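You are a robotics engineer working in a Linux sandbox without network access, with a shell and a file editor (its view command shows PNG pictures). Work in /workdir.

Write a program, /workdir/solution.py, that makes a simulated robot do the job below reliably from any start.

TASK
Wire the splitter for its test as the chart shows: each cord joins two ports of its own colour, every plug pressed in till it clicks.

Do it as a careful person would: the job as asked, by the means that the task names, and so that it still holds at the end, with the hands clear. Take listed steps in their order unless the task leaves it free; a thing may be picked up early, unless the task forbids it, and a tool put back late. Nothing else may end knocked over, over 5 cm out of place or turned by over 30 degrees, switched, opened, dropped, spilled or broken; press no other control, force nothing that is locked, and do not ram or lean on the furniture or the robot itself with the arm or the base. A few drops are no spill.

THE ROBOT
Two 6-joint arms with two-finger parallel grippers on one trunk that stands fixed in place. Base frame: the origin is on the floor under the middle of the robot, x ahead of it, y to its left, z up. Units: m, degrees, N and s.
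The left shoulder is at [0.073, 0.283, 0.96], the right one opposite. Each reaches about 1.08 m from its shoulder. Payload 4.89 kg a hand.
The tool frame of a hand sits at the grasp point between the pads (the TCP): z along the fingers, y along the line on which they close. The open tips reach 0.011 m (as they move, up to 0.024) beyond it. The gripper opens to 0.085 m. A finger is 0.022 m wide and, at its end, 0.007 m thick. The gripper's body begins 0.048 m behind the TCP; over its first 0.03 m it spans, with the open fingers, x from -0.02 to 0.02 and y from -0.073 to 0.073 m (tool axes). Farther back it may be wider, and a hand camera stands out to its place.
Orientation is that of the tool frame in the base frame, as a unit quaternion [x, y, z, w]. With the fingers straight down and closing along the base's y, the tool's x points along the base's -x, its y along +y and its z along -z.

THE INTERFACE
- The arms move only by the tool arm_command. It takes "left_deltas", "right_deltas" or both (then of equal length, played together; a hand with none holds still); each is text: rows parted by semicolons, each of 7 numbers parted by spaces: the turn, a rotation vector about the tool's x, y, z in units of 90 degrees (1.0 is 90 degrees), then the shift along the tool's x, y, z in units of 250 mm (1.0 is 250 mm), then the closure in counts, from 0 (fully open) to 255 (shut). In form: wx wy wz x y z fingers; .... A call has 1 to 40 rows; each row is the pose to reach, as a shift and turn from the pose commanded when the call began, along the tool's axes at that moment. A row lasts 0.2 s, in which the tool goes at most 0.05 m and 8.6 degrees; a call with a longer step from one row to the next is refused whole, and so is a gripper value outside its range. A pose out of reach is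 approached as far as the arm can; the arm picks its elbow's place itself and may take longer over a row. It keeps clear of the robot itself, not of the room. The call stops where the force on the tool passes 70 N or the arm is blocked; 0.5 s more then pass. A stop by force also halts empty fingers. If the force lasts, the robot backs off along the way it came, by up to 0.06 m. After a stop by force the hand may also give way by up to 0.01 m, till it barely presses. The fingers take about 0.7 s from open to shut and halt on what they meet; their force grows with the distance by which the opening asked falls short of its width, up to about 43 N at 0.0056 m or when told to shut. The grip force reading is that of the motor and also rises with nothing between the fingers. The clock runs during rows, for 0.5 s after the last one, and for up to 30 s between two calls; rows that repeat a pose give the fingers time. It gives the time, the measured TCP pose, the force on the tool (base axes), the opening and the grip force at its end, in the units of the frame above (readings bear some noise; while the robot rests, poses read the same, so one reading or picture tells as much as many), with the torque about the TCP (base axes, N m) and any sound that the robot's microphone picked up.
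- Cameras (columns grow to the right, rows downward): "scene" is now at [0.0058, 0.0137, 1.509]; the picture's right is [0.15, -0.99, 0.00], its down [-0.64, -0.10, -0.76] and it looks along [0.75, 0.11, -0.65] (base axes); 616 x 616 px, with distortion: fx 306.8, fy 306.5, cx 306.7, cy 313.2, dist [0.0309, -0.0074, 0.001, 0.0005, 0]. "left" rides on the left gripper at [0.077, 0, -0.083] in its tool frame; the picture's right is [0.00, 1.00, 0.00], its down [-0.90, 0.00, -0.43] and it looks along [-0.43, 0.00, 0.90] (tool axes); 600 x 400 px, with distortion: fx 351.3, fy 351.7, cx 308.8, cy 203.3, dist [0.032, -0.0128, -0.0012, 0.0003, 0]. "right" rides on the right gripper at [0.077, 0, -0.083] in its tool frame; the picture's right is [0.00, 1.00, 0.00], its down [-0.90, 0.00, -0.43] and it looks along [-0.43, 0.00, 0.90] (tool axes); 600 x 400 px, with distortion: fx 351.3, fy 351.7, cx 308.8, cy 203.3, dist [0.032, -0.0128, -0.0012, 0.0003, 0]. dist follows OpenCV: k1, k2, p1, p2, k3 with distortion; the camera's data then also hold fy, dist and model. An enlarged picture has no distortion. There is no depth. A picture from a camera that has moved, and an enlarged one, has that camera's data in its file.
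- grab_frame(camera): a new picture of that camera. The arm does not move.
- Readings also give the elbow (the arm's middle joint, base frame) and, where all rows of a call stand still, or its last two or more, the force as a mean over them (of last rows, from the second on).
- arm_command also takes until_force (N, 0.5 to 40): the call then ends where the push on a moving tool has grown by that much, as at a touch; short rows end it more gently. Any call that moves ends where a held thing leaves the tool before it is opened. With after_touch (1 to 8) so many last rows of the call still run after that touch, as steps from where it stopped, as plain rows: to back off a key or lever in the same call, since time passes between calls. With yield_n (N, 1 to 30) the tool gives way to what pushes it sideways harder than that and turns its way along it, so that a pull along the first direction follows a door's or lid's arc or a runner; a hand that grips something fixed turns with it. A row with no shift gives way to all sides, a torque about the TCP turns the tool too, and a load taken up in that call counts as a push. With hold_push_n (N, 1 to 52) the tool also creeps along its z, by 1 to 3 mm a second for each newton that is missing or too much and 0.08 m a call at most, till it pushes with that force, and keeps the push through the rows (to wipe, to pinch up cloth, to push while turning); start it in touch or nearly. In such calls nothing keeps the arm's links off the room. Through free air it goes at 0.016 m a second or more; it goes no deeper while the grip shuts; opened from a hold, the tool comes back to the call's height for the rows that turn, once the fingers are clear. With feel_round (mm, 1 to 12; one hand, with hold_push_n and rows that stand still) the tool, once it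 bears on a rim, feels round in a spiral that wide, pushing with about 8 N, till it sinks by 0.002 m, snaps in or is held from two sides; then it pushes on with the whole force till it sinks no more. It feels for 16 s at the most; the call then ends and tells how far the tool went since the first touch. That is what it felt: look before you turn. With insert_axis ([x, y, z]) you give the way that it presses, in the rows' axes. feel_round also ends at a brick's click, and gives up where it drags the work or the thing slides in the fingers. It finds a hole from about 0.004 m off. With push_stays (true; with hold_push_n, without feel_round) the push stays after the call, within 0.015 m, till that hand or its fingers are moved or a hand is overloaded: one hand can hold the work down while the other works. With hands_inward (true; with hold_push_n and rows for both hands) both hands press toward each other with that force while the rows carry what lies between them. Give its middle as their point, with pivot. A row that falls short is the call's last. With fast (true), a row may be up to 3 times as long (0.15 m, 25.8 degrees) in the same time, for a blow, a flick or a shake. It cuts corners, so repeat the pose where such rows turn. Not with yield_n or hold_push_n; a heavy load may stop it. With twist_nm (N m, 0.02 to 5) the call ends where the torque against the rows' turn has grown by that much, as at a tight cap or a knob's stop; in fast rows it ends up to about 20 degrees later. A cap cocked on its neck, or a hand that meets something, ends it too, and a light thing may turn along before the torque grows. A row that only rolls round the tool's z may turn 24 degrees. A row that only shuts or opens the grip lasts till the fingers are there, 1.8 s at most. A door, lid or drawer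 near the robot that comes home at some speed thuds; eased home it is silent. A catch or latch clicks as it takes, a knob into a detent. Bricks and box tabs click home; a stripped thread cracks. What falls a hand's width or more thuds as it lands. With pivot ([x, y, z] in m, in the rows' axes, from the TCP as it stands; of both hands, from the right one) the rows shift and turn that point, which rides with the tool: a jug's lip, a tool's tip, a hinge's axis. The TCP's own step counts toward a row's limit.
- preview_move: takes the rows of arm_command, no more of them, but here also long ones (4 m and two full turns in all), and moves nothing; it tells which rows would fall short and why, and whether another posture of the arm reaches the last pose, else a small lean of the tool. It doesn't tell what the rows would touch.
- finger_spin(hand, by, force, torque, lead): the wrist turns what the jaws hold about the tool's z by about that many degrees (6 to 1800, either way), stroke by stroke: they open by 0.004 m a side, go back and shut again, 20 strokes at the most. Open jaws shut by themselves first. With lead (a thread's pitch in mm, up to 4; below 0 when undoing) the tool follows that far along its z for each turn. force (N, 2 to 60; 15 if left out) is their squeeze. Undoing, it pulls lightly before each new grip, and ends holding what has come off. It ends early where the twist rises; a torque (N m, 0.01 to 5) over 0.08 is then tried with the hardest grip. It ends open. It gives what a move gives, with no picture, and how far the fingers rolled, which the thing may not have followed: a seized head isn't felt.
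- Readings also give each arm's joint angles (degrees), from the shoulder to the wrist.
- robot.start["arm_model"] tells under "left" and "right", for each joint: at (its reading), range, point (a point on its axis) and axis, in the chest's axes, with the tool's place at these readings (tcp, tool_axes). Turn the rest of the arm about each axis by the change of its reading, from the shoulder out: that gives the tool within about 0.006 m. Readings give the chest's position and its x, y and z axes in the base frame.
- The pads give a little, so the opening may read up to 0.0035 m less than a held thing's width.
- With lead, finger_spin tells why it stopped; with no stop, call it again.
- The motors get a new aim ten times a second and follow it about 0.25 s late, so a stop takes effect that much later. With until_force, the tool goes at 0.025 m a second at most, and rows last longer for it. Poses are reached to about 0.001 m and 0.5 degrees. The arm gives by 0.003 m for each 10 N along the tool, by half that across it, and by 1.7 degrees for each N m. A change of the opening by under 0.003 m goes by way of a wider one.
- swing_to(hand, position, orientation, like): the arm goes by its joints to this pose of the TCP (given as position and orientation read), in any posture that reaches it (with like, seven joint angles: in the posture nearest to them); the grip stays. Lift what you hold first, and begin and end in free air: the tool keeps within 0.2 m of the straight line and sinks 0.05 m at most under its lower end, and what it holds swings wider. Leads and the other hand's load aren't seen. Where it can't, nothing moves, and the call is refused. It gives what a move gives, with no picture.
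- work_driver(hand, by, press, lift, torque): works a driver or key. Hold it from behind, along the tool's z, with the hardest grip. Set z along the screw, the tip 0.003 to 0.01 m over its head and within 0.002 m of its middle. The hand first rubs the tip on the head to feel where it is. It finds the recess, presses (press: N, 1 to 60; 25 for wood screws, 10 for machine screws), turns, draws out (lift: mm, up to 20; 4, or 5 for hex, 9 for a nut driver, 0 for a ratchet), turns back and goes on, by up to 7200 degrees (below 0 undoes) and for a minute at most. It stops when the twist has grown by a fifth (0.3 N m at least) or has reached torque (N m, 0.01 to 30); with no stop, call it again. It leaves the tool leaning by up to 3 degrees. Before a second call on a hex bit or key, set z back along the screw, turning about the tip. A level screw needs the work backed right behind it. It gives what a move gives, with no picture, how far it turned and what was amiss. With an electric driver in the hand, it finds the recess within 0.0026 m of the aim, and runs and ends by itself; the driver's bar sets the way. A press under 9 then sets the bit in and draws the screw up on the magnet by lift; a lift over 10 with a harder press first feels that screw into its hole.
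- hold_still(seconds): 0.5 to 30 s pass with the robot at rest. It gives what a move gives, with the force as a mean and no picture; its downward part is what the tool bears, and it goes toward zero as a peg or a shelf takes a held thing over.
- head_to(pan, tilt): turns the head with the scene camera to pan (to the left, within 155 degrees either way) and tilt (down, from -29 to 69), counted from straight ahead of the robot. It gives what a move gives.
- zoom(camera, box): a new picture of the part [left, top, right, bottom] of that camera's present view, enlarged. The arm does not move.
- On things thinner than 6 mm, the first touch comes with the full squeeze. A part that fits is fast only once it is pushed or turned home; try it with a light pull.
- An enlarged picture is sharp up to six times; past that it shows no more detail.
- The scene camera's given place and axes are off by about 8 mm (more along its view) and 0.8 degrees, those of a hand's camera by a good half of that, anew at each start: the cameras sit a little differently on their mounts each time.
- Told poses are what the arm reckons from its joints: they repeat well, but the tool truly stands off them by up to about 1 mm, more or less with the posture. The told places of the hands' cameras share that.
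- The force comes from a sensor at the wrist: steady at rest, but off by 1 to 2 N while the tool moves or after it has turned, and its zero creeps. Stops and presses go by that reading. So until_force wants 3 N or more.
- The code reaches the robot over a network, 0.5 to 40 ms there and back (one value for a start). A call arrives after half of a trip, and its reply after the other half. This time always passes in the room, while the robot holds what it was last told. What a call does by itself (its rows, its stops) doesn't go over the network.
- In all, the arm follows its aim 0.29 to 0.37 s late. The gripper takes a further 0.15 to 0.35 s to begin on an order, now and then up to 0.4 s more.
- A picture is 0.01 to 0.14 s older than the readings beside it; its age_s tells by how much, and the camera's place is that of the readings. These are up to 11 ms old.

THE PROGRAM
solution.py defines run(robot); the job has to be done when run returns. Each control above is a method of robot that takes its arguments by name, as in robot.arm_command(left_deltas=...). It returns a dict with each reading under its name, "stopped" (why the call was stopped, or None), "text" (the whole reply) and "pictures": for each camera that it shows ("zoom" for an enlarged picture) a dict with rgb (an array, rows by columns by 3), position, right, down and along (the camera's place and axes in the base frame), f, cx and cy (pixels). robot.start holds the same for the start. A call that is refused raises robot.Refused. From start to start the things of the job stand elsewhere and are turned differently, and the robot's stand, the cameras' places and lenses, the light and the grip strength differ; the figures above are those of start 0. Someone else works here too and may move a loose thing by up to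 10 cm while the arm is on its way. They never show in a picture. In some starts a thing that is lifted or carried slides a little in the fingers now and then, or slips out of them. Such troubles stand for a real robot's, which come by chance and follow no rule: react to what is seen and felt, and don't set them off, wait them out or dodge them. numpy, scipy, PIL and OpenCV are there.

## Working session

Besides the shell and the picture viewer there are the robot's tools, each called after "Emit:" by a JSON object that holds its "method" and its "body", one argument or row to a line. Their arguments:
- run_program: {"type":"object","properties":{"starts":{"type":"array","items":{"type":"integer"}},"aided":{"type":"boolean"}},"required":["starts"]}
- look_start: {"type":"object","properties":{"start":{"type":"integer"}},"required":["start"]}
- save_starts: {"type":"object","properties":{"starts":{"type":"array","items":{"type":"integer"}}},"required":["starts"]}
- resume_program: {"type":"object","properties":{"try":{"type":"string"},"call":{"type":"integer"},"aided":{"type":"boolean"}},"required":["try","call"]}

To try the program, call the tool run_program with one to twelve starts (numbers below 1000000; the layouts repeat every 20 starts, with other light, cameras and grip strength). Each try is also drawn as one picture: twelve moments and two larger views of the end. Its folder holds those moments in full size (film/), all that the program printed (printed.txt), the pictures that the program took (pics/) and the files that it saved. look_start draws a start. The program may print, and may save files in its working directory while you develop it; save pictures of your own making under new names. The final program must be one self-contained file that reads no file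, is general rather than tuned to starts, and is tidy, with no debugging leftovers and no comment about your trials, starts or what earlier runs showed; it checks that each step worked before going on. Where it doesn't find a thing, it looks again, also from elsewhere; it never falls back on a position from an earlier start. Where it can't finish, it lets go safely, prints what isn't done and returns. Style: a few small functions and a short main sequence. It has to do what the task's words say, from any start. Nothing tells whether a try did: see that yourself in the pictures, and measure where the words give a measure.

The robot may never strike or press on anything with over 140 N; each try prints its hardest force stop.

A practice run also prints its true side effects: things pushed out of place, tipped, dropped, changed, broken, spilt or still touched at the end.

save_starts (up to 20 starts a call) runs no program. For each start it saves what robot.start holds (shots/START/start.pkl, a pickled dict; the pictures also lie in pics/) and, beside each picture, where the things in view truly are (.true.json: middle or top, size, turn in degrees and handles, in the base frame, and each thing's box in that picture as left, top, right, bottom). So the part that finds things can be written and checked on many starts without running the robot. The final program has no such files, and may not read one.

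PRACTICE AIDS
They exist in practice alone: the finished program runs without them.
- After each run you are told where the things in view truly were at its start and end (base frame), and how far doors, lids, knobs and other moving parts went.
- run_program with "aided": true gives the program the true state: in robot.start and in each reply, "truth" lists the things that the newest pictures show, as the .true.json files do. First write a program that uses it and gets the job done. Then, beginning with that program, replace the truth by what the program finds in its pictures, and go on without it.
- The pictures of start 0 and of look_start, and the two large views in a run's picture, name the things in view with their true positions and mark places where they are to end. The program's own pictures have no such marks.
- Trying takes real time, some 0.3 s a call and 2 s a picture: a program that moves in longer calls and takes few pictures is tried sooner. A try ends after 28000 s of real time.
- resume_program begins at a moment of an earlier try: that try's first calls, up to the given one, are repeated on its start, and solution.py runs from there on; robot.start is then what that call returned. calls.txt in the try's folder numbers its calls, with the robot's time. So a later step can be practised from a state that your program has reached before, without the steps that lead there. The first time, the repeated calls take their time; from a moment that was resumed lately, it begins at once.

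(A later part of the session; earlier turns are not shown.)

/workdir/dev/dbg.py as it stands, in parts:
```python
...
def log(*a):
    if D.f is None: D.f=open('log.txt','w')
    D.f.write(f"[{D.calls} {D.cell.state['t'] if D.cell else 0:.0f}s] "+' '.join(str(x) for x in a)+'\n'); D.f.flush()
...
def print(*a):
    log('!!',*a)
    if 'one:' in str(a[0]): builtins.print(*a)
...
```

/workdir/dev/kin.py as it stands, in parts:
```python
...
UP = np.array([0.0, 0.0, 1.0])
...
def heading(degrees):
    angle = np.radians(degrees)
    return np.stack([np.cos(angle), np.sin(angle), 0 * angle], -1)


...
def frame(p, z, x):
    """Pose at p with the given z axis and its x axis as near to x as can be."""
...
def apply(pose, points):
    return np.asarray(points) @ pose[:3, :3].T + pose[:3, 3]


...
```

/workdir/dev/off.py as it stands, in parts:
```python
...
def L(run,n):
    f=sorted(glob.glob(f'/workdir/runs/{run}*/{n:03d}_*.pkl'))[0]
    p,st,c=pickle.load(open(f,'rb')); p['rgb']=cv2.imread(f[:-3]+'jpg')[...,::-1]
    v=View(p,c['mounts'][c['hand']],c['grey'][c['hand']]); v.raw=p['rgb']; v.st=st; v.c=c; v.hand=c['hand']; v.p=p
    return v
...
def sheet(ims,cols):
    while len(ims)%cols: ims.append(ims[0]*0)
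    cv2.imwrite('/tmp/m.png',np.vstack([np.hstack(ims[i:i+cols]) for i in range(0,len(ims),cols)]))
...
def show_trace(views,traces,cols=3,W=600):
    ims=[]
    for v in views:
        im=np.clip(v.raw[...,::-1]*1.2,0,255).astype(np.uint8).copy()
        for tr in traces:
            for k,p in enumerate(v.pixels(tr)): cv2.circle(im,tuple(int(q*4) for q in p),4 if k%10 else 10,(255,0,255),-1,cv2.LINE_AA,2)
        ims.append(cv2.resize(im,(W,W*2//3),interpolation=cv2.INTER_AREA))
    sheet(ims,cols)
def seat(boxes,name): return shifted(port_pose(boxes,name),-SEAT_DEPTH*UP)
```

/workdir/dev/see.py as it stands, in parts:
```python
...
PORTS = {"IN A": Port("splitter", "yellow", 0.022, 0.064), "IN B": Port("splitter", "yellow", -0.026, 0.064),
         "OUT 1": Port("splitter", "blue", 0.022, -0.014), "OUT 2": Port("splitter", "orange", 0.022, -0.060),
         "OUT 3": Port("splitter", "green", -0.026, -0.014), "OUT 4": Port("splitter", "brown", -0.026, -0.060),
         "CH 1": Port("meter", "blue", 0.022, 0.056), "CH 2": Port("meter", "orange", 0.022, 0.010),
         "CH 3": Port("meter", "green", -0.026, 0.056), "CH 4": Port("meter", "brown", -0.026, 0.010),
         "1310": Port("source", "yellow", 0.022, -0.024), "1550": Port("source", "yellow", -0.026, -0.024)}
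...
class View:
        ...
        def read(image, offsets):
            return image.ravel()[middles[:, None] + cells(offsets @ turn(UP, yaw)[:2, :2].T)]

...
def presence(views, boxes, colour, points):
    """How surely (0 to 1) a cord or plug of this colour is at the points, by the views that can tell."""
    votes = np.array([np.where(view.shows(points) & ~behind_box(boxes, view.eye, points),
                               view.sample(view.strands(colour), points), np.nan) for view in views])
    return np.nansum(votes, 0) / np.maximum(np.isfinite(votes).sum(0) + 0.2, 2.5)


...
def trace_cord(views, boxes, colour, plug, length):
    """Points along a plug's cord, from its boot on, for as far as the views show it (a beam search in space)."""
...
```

View /tmp/m.png

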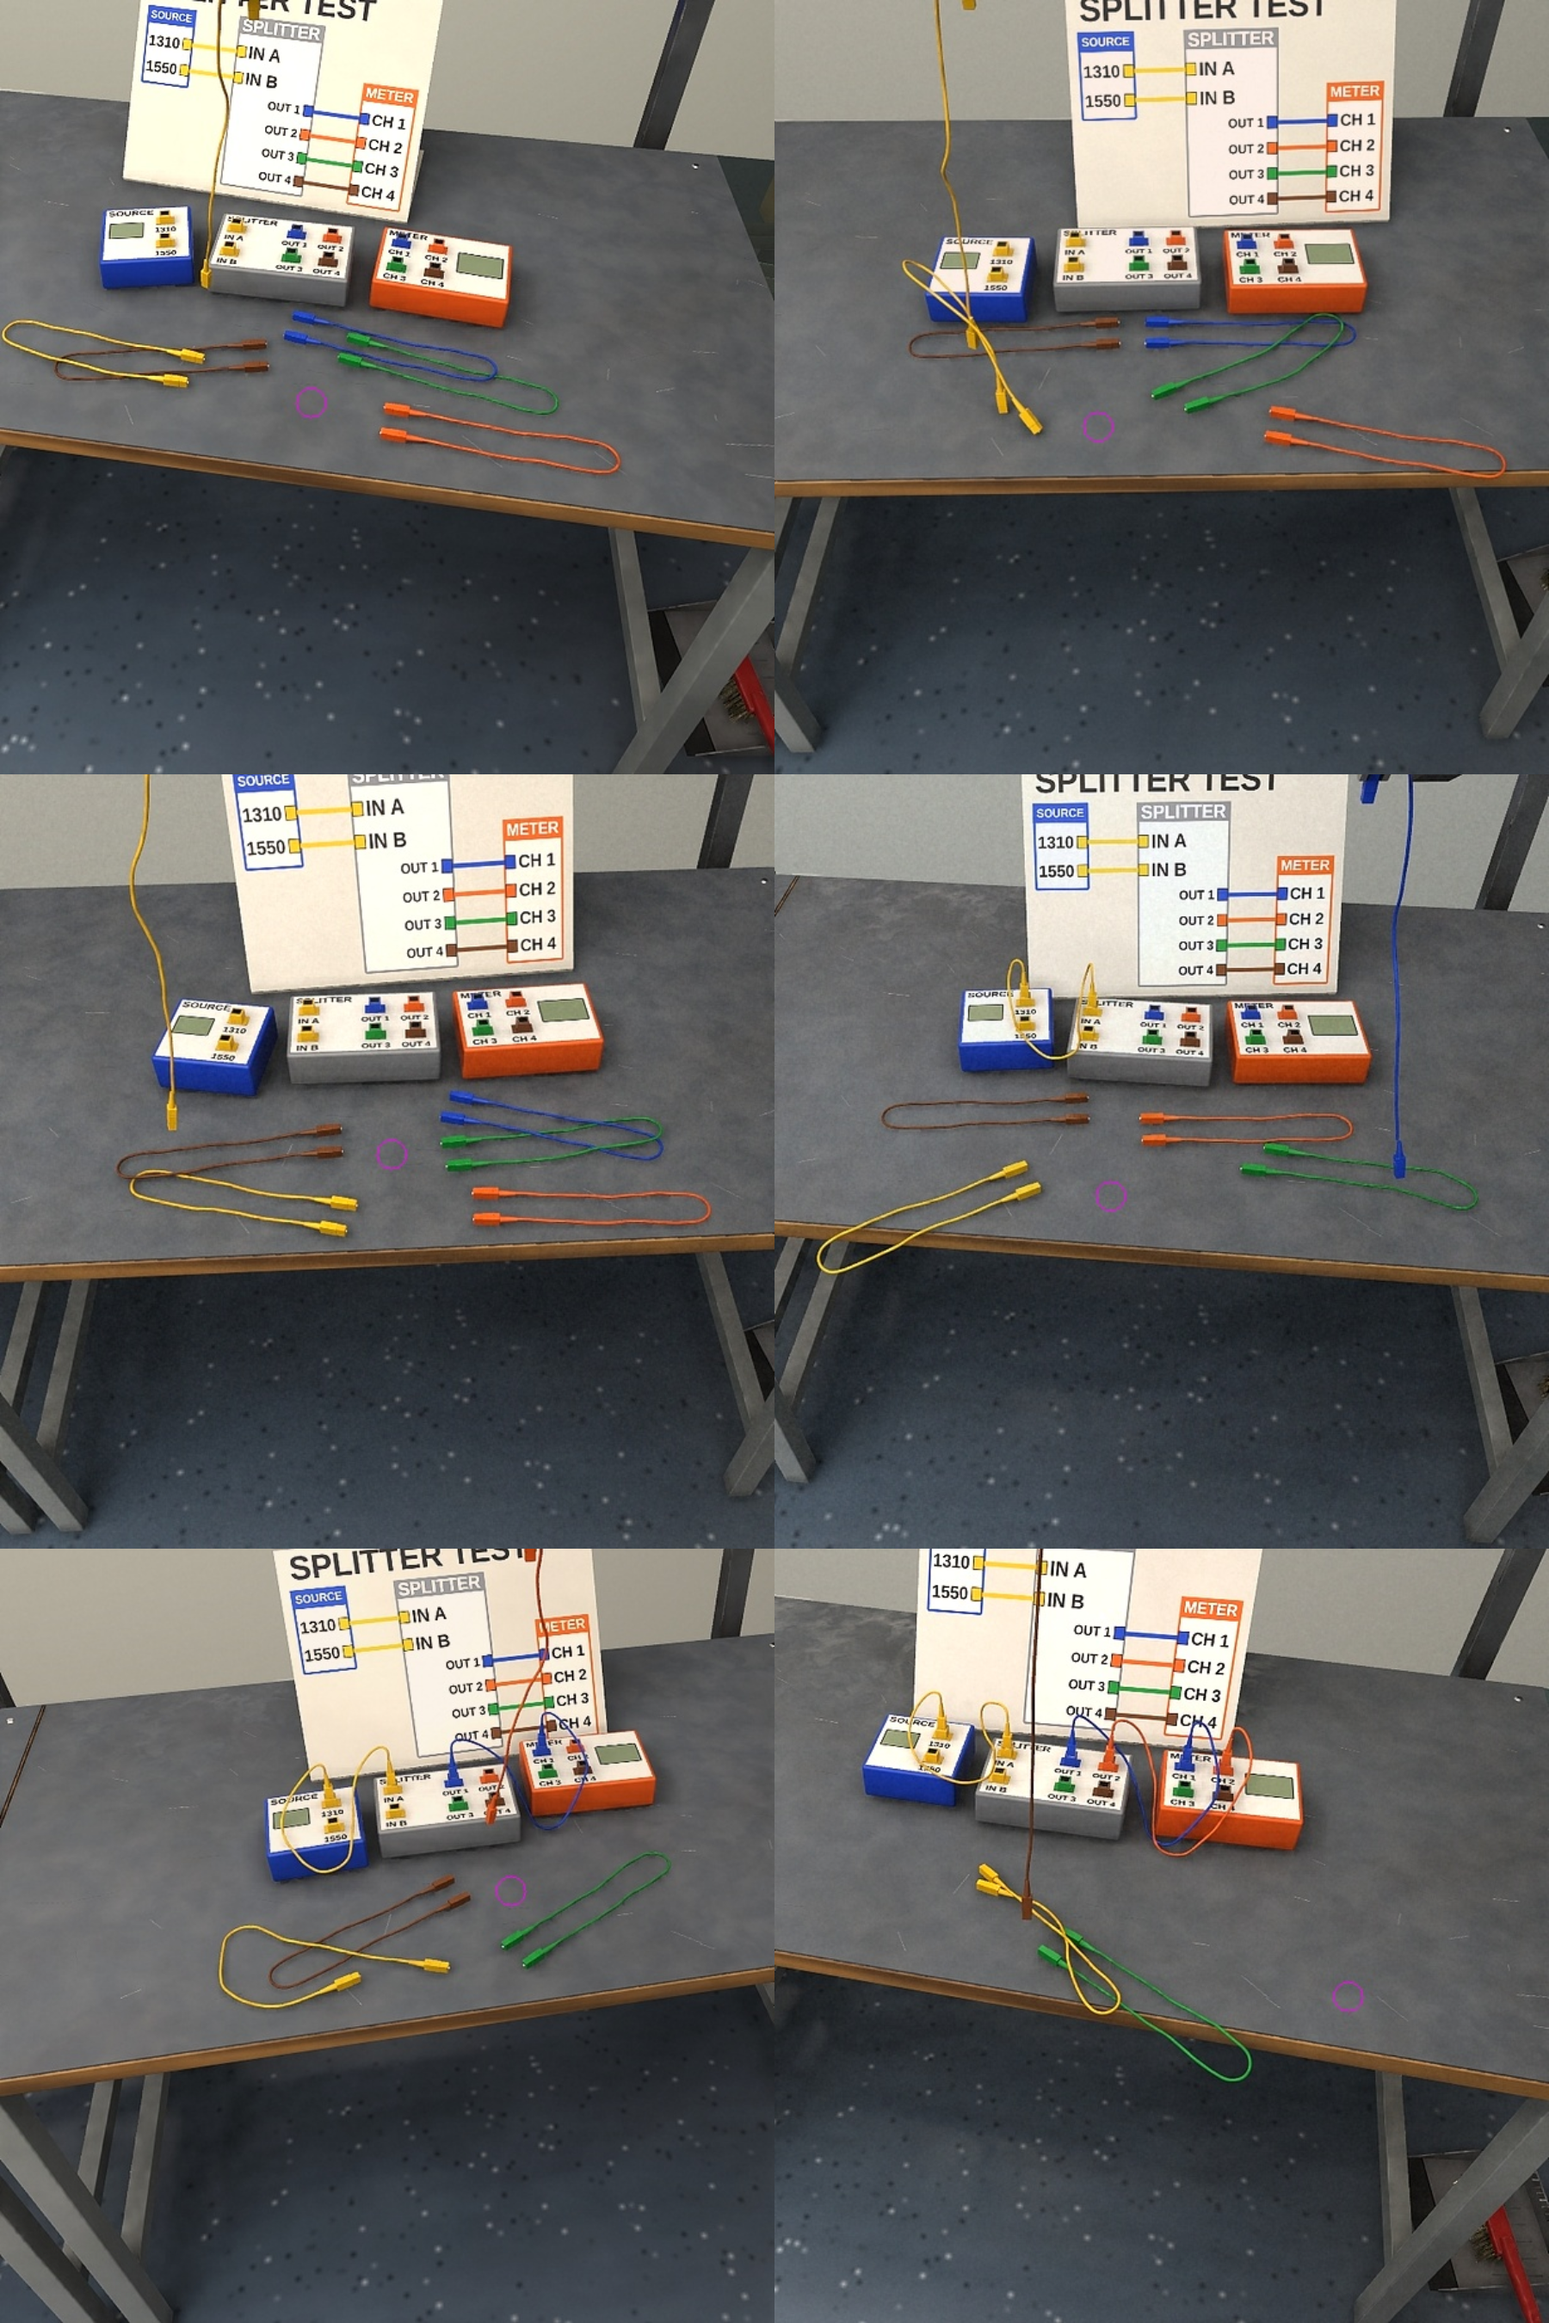

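```bash
cd /workdir && cat > dev/t_tr.py <<'E'
exec(open('/workdir/dev/off.py').read())
ims=[]
for run,a,b_,mid,yaw in (('019_start17',29,37,(763.5,64.5,745),0),('019_start9',33,41,(793.5,190.5,745),0),('019_start9',54,62,(676,71,745),30)):
    vs=[L(run,n) for n in range(a,b_+1)]; b=vs[0].c['boxes']
    t=time.time(); tr=trace_cord(vs,b,'yellow',seat(b,'1310'),0.50); 
    plug=frame(np.array(mid)/1e3-.018*heading(yaw),heading(yaw),np.cross(UP,heading(yaw)))
    loc=apply(inv(plug),tr)*1e3
    print(run,len(tr)*5,f'{time.time()-t:.1f}s', 'smooth len',round(norm(np.diff(tr[::3],axis=0),axis=1).sum()*1e3))
    print(' '.join(f'{k*5}:({p[0]:.0f},{p[1]:.0f},{p[2]:.0f})' for k,p in enumerate(loc) if k>78))
    show_trace([vs[0],vs[3],vs[4]],[tr]); ims.append(cv2.imread('/tmp/m.png'))
sheet(ims,1)
E
python3 dev/t_tr.py
```

```text
019_start17 475 3.3s smooth len 460
395:(-14,29,64) 400:(-14,26,59) 405:(-13,23,55) 410:(-12,21,51) 415:(-12,19,47) 420:(-11,17,42) 425:(-10,15,38) 430:(-10,13,33) 435:(-9,11,29) 440:(-8,9,24) 445:(-8,7,20) 450:(-7,5,15) 455:(-6,3,10) 460:(-5,2,6) 465:(-2,2,2) 470:(1,3,-2)
019_start9 505 3.0s smooth len 490
395:(33,42,35) 400:(31,40,30) 405:(29,39,26) 410:(26,38,22) 415:(22,37,19) 420:(19,36,16) 425:(15,34,12) 430:(12,33,9) 435:(8,31,6) 440:(4,30,3) 445:(1,29,-1) 450:(-1,27,-5) 455:(-4,25,-8) 460:(-6,23,-12) 465:(-9,21,-16) 470:(-11,19,-20) 475:(-13,17,-24) 480:(-14,15,-29) 485:(-15,13,-33) 490:(-16,11,-38) 495:(-18,10,-42) 500:(-19,8,-47)
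019_start9 505 3.0s smooth len 490
395:(-1,17,60) 400:(-2,16,55) 405:(-3,15,51) 410:(-2,15,46) 415:(-1,16,41) 420:(-0,16,36) 425:(1,17,31) 430:(1,18,26) 435:(1,19,21) 440:(0,19,16) 445:(-1,19,11) 450:(-2,19,7) 455:(-3,19,2) 460:(-3,19,-3) 465:(-3,18,-8) 470:(-2,16,-13) 475:(-0,14,-17) 480:(2,11,-20) 485:(5,7,-21) 490:(8,4,-20) 495:(10,1,-16) 500:(13,-1,-12)
```

View /tmp/m.png

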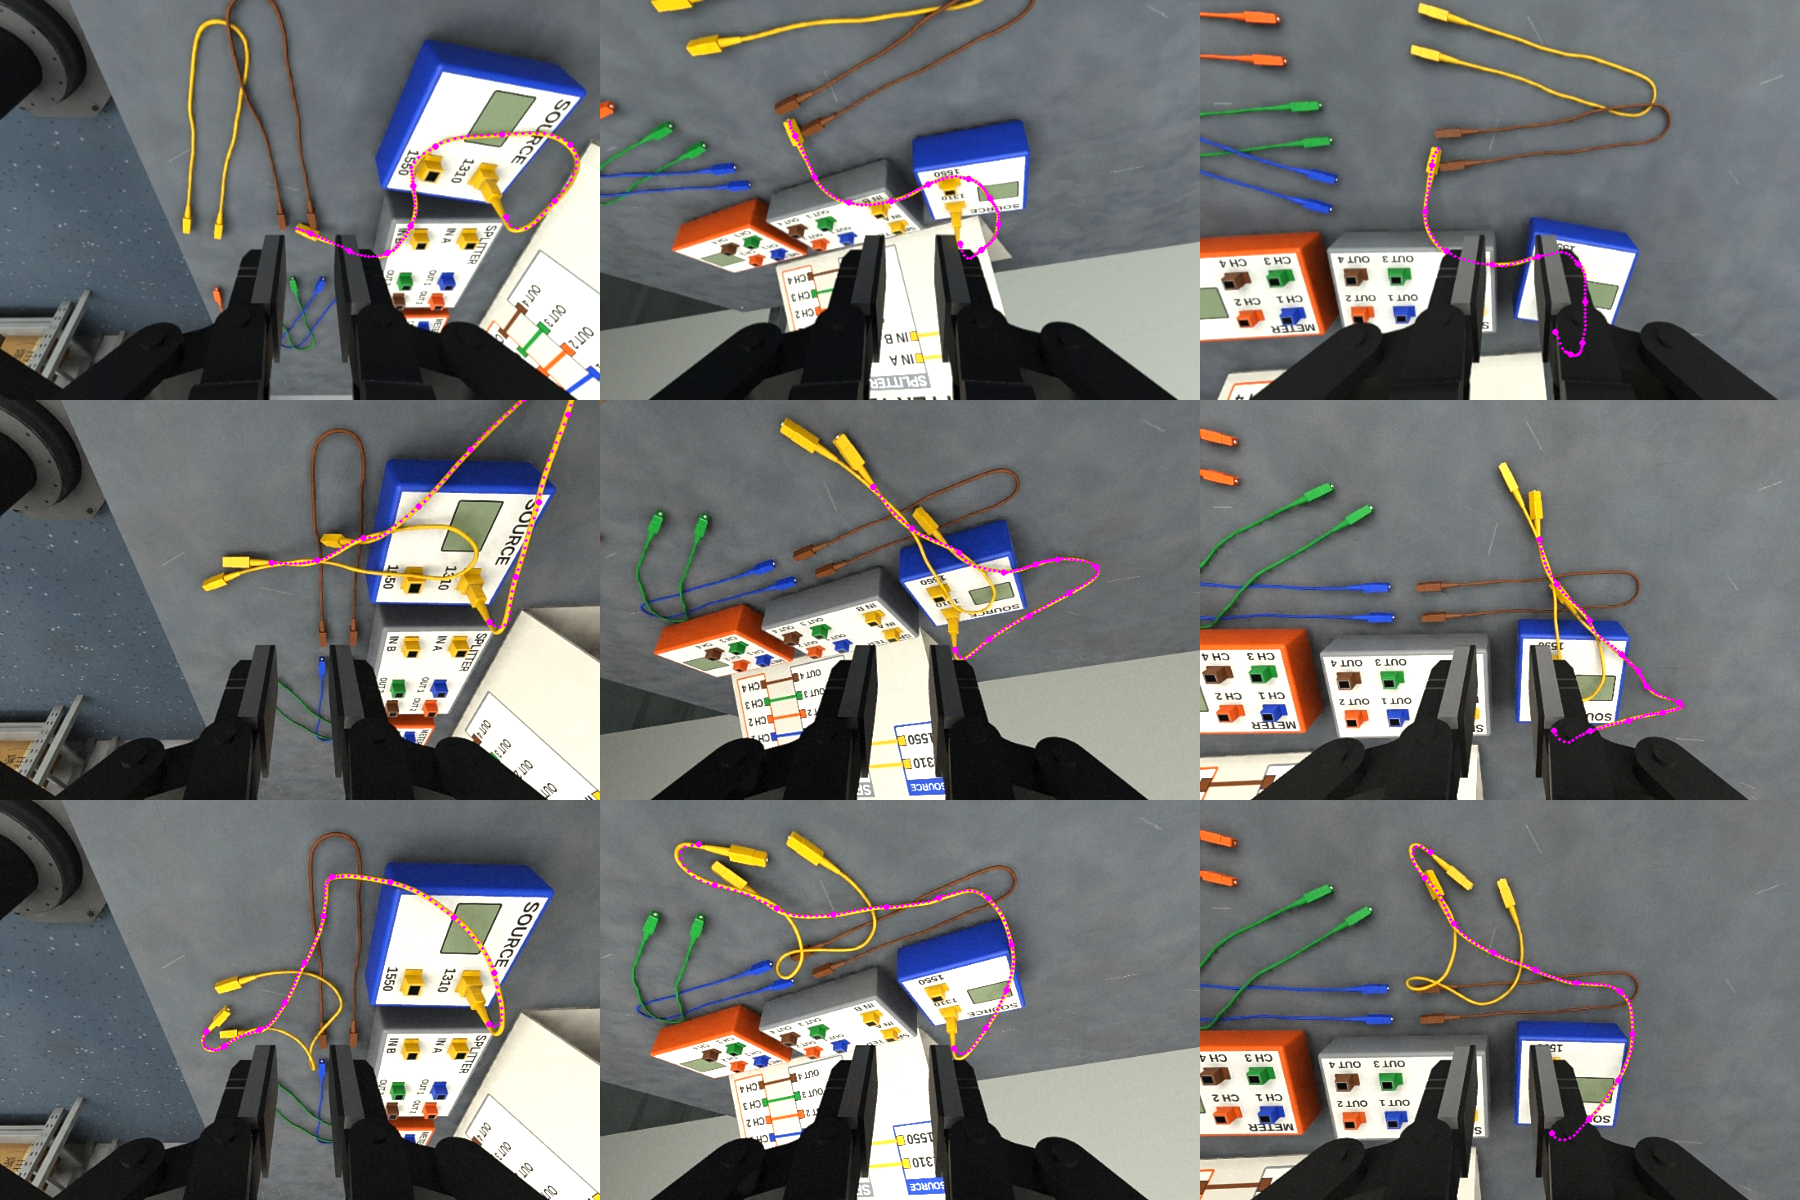

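```bash
cd /workdir && cat > dev/t_len.py <<'E'
exec(open('/workdir/dev/off.py').read())
import re
for s in sys.argv[1:]:
    run=f'019_start{s}'; lines=open(f'/workdir/runs/{run}/log.txt').read().split('\n'); out=[]; cur=None; done=set()
    for i,l in enumerate(lines):
        if '=====' in l: cur=l.split('===== ')[1].split(' real')[0]
        if ' survey ' in l and cur in ('IN A','CH 1','CH 2','CH 4') and cur not in done:
            a,b_=map(int,l.split()[-2:]); vs=[L(run,n) for n in range(a,b_+1)]; b=vs[0].c['boxes']
            name='1310' if cur=='IN A' else cur
            if name not in vs[0].c['seated']: continue
            done.add(cur); col=PORTS[name].colour
            tr=trace_cord(vs,b,col,seat(b,name),0.65)
            t=tr[2:]-tr[:-2]; t/=norm(t,axis=1,keepdims=True); u=np.cross(t,UP+.01); u/=norm(u,axis=1,keepdims=True); w=np.cross(t,u)
            ring=np.array([tr[1:-1]+.003*(np.cos(a)*u+np.sin(a)*w) for a in np.arange(8)*np.pi/4])
            th=presence(vs,b,col,ring).mean(0)
            out.append(f'{col[:3]} {len(tr)*5} '+''.join(str(min(int(x*10),9)) for x in th[70:]))
    print(s,' | '.join(out),flush=True)
E
(python3 dev/t_len.py 0 2 4 9 > /tmp/d1.txt 2>&1 &); python3 dev/t_len.py 14 15 17 19; sleep 5; cat /tmp/d1.txt
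```

```text
14 yel 620 6665555555556776788779863333477866544444444444454444 | blu 495 344555455555545578899998887 | ora 480 899876666897655678999999 | bro 360 
15 yel 470 6666666666666899999999 | blu 560 4444454455555557777999996433345579877766 | ora 655 66666666666666667779987775788788755666555544455555444555555 | bro 535 67666666656888643445433344432233334
17 yel 595 66777767776556788999999822223323322223577999999 | blu 480 455555555555555677999999 | ora 490 76656666666555677777777886 | bro 180 
19 yel 475 66666766666556788999999 | blu 485 5554324444444556689999996 | ora 475 66666666566666666677568 | bro 655 54456666655665567677775332344432333342114434455677879875565
0 yel 470 7788999777766777899998 | blu 655 65445555555555678899999954445777776555555554444444444455445 | ora 480 676666566666656788899999 | bro 655 33666454445467777667876554554433333433334421042422333333333
2 yel 470 6666666666666889999998 | blu 480 555532455545444667798777 | ora 475 65666666666666777888888 | bro 345 
4 yel 605 5555556655555788999999955566567668888985324433443 | blu 470 4444455555555578999999 | ora 655 76666766666666667899999999744566656554555555555544455544444 | bro 655 77766666566666666666666655555102244445565554544465566544465
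9 yel 590 4444456787666766677788887877778899778888887679 | blu 495 444455555555555898999887775 | ora 490 66666666666666788999999986 | bro 360 
```

```bash
cd /workdir; wc dev/kin.py dev/see.py dev/job.py; cat dev/build.sh; ls runs | tail -20
```

```text
  150   788  5635 dev/kin.py
  422  2899 22180 dev/see.py
  862  5514 43379 dev/job.py
 1434  9201 71194 total
#!/bin/bash
# usage: build.sh final | [ONLY-list] [RESUME-state]
cd /workdir
{ cat dev/kin.py; echo; echo; cat dev/see.py; echo; echo; cat dev/job.py
if [ "$1" != final ]; then echo "ONLY=[$1]; RESUME='$2'"; cat dev/dbg.py; fi; } > solution.py
python3 -c "import ast;ast.parse(open('solution.py').read())" && wc -l solution.py
012_start2
012_start3
013_start1
014_start1
015_start0
015_start1
015_start2
015_start3
016_start2
017_start2
017_start3
018_start2
019_start0
019_start14
019_start15
019_start17
019_start19
019_start2
019_start4
019_start9
```

```bash
cd /workdir; cat dev/kin.py
```

```text
import itertools
from collections import namedtuple

import cv2
import numpy as np
from numpy.linalg import inv, norm
from scipy import ndimage
from scipy.optimize import least_squares
from scipy.spatial.transform import Rotation

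UP = np.array([0.0, 0.0, 1.0])
SIDE = {"left": 1, "right": -1}
OTHER = {"left": "right", "right": "left"}
UPPER_ARM, FOREARM, WRIST_OFFSET, WRIST_LINK, HAND_LENGTH = 0.425, 0.392, 0.134, 0.100, 0.242
JOINT_LOW = np.array([-120, -60, 12, -60, 22, -170])
JOINT_HIGH = np.array([120, 105, 155, 250, 158, 170])
CAMERA_AT = np.array([0.077, 0.0, -0.083])
CAMERA_TILT = 25.5
TIP = 0.024


def unit(v):
    v = np.asarray(v, float)
    return v / norm(v)


def turn(axis, degrees):
    return Rotation.from_rotvec(unit(axis) * np.radians(degrees)).as_matrix()


def heading(degrees):
    angle = np.radians(degrees)
    return np.stack([np.cos(angle), np.sin(angle), 0 * angle], -1)


def yaw_of(direction):
    return np.degrees(np.arctan2(direction[1], direction[0]))


def frame(p, z, x):
    """Pose at p with the given z axis and its x axis as near to x as can be."""
    z = unit(z)
    x = unit(x - z * (x @ z))
    pose = np.eye(4)
    pose[:3] = np.c_[x, np.cross(z, x), z, p]
    return pose


def shifted(pose, by):
    pose = pose.copy()
    pose[:3, 3] += by
    return pose


def backed(pose, distance):
    return shifted(pose, -distance * pose[:3, 2])


def swung(pose, point, axis, degrees):
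    """The pose turned about an axis through a point."""
    motion = np.eye(4)
    motion[:3, :3] = turn(axis, degrees)
    return shifted(motion @ shifted(pose, -point), point)


def apply(pose, points):
    return np.asarray(points) @ pose[:3, :3].T + pose[:3, 3]


def angle_between(a, b):
    return np.degrees(Rotation.from_matrix(a[:3, :3].T @ b[:3, :3]).magnitude())


def solve_arm(hand, pose):
    """Joint angles and the arm's corner points for a tool pose; None out of reach."""
    side, x, z = SIDE[hand], pose[:3, 0], pose[:3, 2]
    base = np.array([0.06, 0.42 * side, 0.96])
    wrist = pose[:3, 3] - HAND_LENGTH * z
    d = wrist - base
    yaw = np.arctan2(d[1], d[0]) + side * np.arcsin(WRIST_OFFSET / np.hypot(d[0], d[1]))
    ahead, across = heading(np.degrees(yaw)), heading(np.degrees(yaw) + 90)
    link = unit(np.cross(z, across))
    knuckle = wrist - WRIST_LINK * link
    r, h = (knuckle - base) @ ahead, knuckle[2] - base[2]
    bend = (r * r + h * h - UPPER_ARM ** 2 - FOREARM ** 2) / (2 * UPPER_ARM * FOREARM)
    if abs(bend) > 1:
        return None
    bend = np.arccos(bend)
    lift = np.arctan2(r, h) - np.arctan2(FOREARM * np.sin(bend), UPPER_ARM + FOREARM * np.cos(bend))
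    joints = np.degrees([-side * yaw, lift, bend, lift + bend + np.arctan2(link[2], link @ ahead),
                         np.arccos(-side * z @ across), side * np.arctan2(np.cross(link, x) @ z, -link @ x)])
    elbow = base + UPPER_ARM * (np.sin(lift) * ahead + np.cos(lift) * UP)
    inward = -side * WRIST_OFFSET * across
    return joints, np.array([base + inward, elbow + inward, elbow, base + r * ahead + h * UP, knuckle, wrist])


def joint_margin(hand, pose):
    arm = solve_arm(hand, pose)
    return -99.0 if arm is None else min((arm[0] - JOINT_LOW).min(), (JOINT_HIGH - arm[0]).min())


def path(hand, start, goal, step=0.04, swing=7.0):
    """Poses along a straight line; the last joint never passes through its stop."""
    arms = solve_arm(hand, start), solve_arm(hand, goal)
    if arms[0] is None or arms[1] is None:
        return None
    rolls = arms[0][0][5], arms[1][0][5]
    z0, z1 = start[:3, 2], goal[:3, 2]
    count = int(max(1, np.ceil(norm(goal[:3, 3] - start[:3, 3]) / step),
                    np.ceil(angle_between(start, goal) / swing)))
    while True:
        poses = [start]
        for t in np.arange(1, count) / count:
            pose = frame((1 - t) * start[:3, 3] + t * goal[:3, 3], (1 - t) * z0 + t * z1, np.array([0.3, 0.5, 0.1]))
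            arm = solve_arm(hand, pose)
            if arm is None:
                return None
            roll = (1 - t) * rolls[0] + t * rolls[1]
            pose[:3, :3] = turn(pose[:3, 2], SIDE[hand] * (arm[0][5] - roll)) @ pose[:3, :3]
            poses.append(pose)
        poses.append(goal)
        worst = max(angle_between(a, b) for a, b in zip(poses, poses[1:]))
        if worst <= swing + 0.5:
            return poses[1:]
        if count > 150:
            return None
        count = int(np.ceil(count * worst / swing))


FINGER_BALLS = np.array([[x, side * y, z, 0.0035] for x in (-0.0075, 0, 0.0075) for side in (1, -1)
                         for y, z in ((0.0125, 0.0205), (0.016, 0.009), (0.018, -0.004), (0.0185, -0.017))])
HAND_BALLS = np.array([[0, side * y, z, r] for side in (1, -1) for y, z, r in (
    (0.027, -0.032, 0.014), (0.041, -0.052, 0.014), (0.053, -0.072, 0.014), (0.02, -0.08, 0.025))] + [
    (0, 0, -0.12, 0.042), (0, 0, -0.16, 0.04), (0, 0, -0.2, 0.045), (0, 0, -0.25, 0.06),
    (-0.042, 0, -0.105, 0.026), (0.08, 0, -0.101, 0.023), (0.052, 0, -0.117, 0.018)])
LINK_SHARES = np.vstack([np.linspace(np.eye(6)[k], np.eye(6)[k + 1], count) for k, count in enumerate((5, 2, 8, 3, 2))])
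LINK_RADII = np.repeat([0.085, 0.062], [7, 13])


def placed_balls(pose, balls):
    return np.c_[apply(pose, balls[:, :3]), balls[:, 3]]


def arm_balls(hand, pose):
    """Spheres (x, y, z, radius) that cover the arm and the hand without its fingers."""
    return np.vstack([placed_balls(pose, HAND_BALLS), np.c_[LINK_SHARES @ solve_arm(hand, pose)[1], LINK_RADII]])


def gap(a, b):
    return (norm(a[:, None, :3] - b[None, :, :3], axis=2) - a[:, None, 3] - b[None, :, 3]).min()
```

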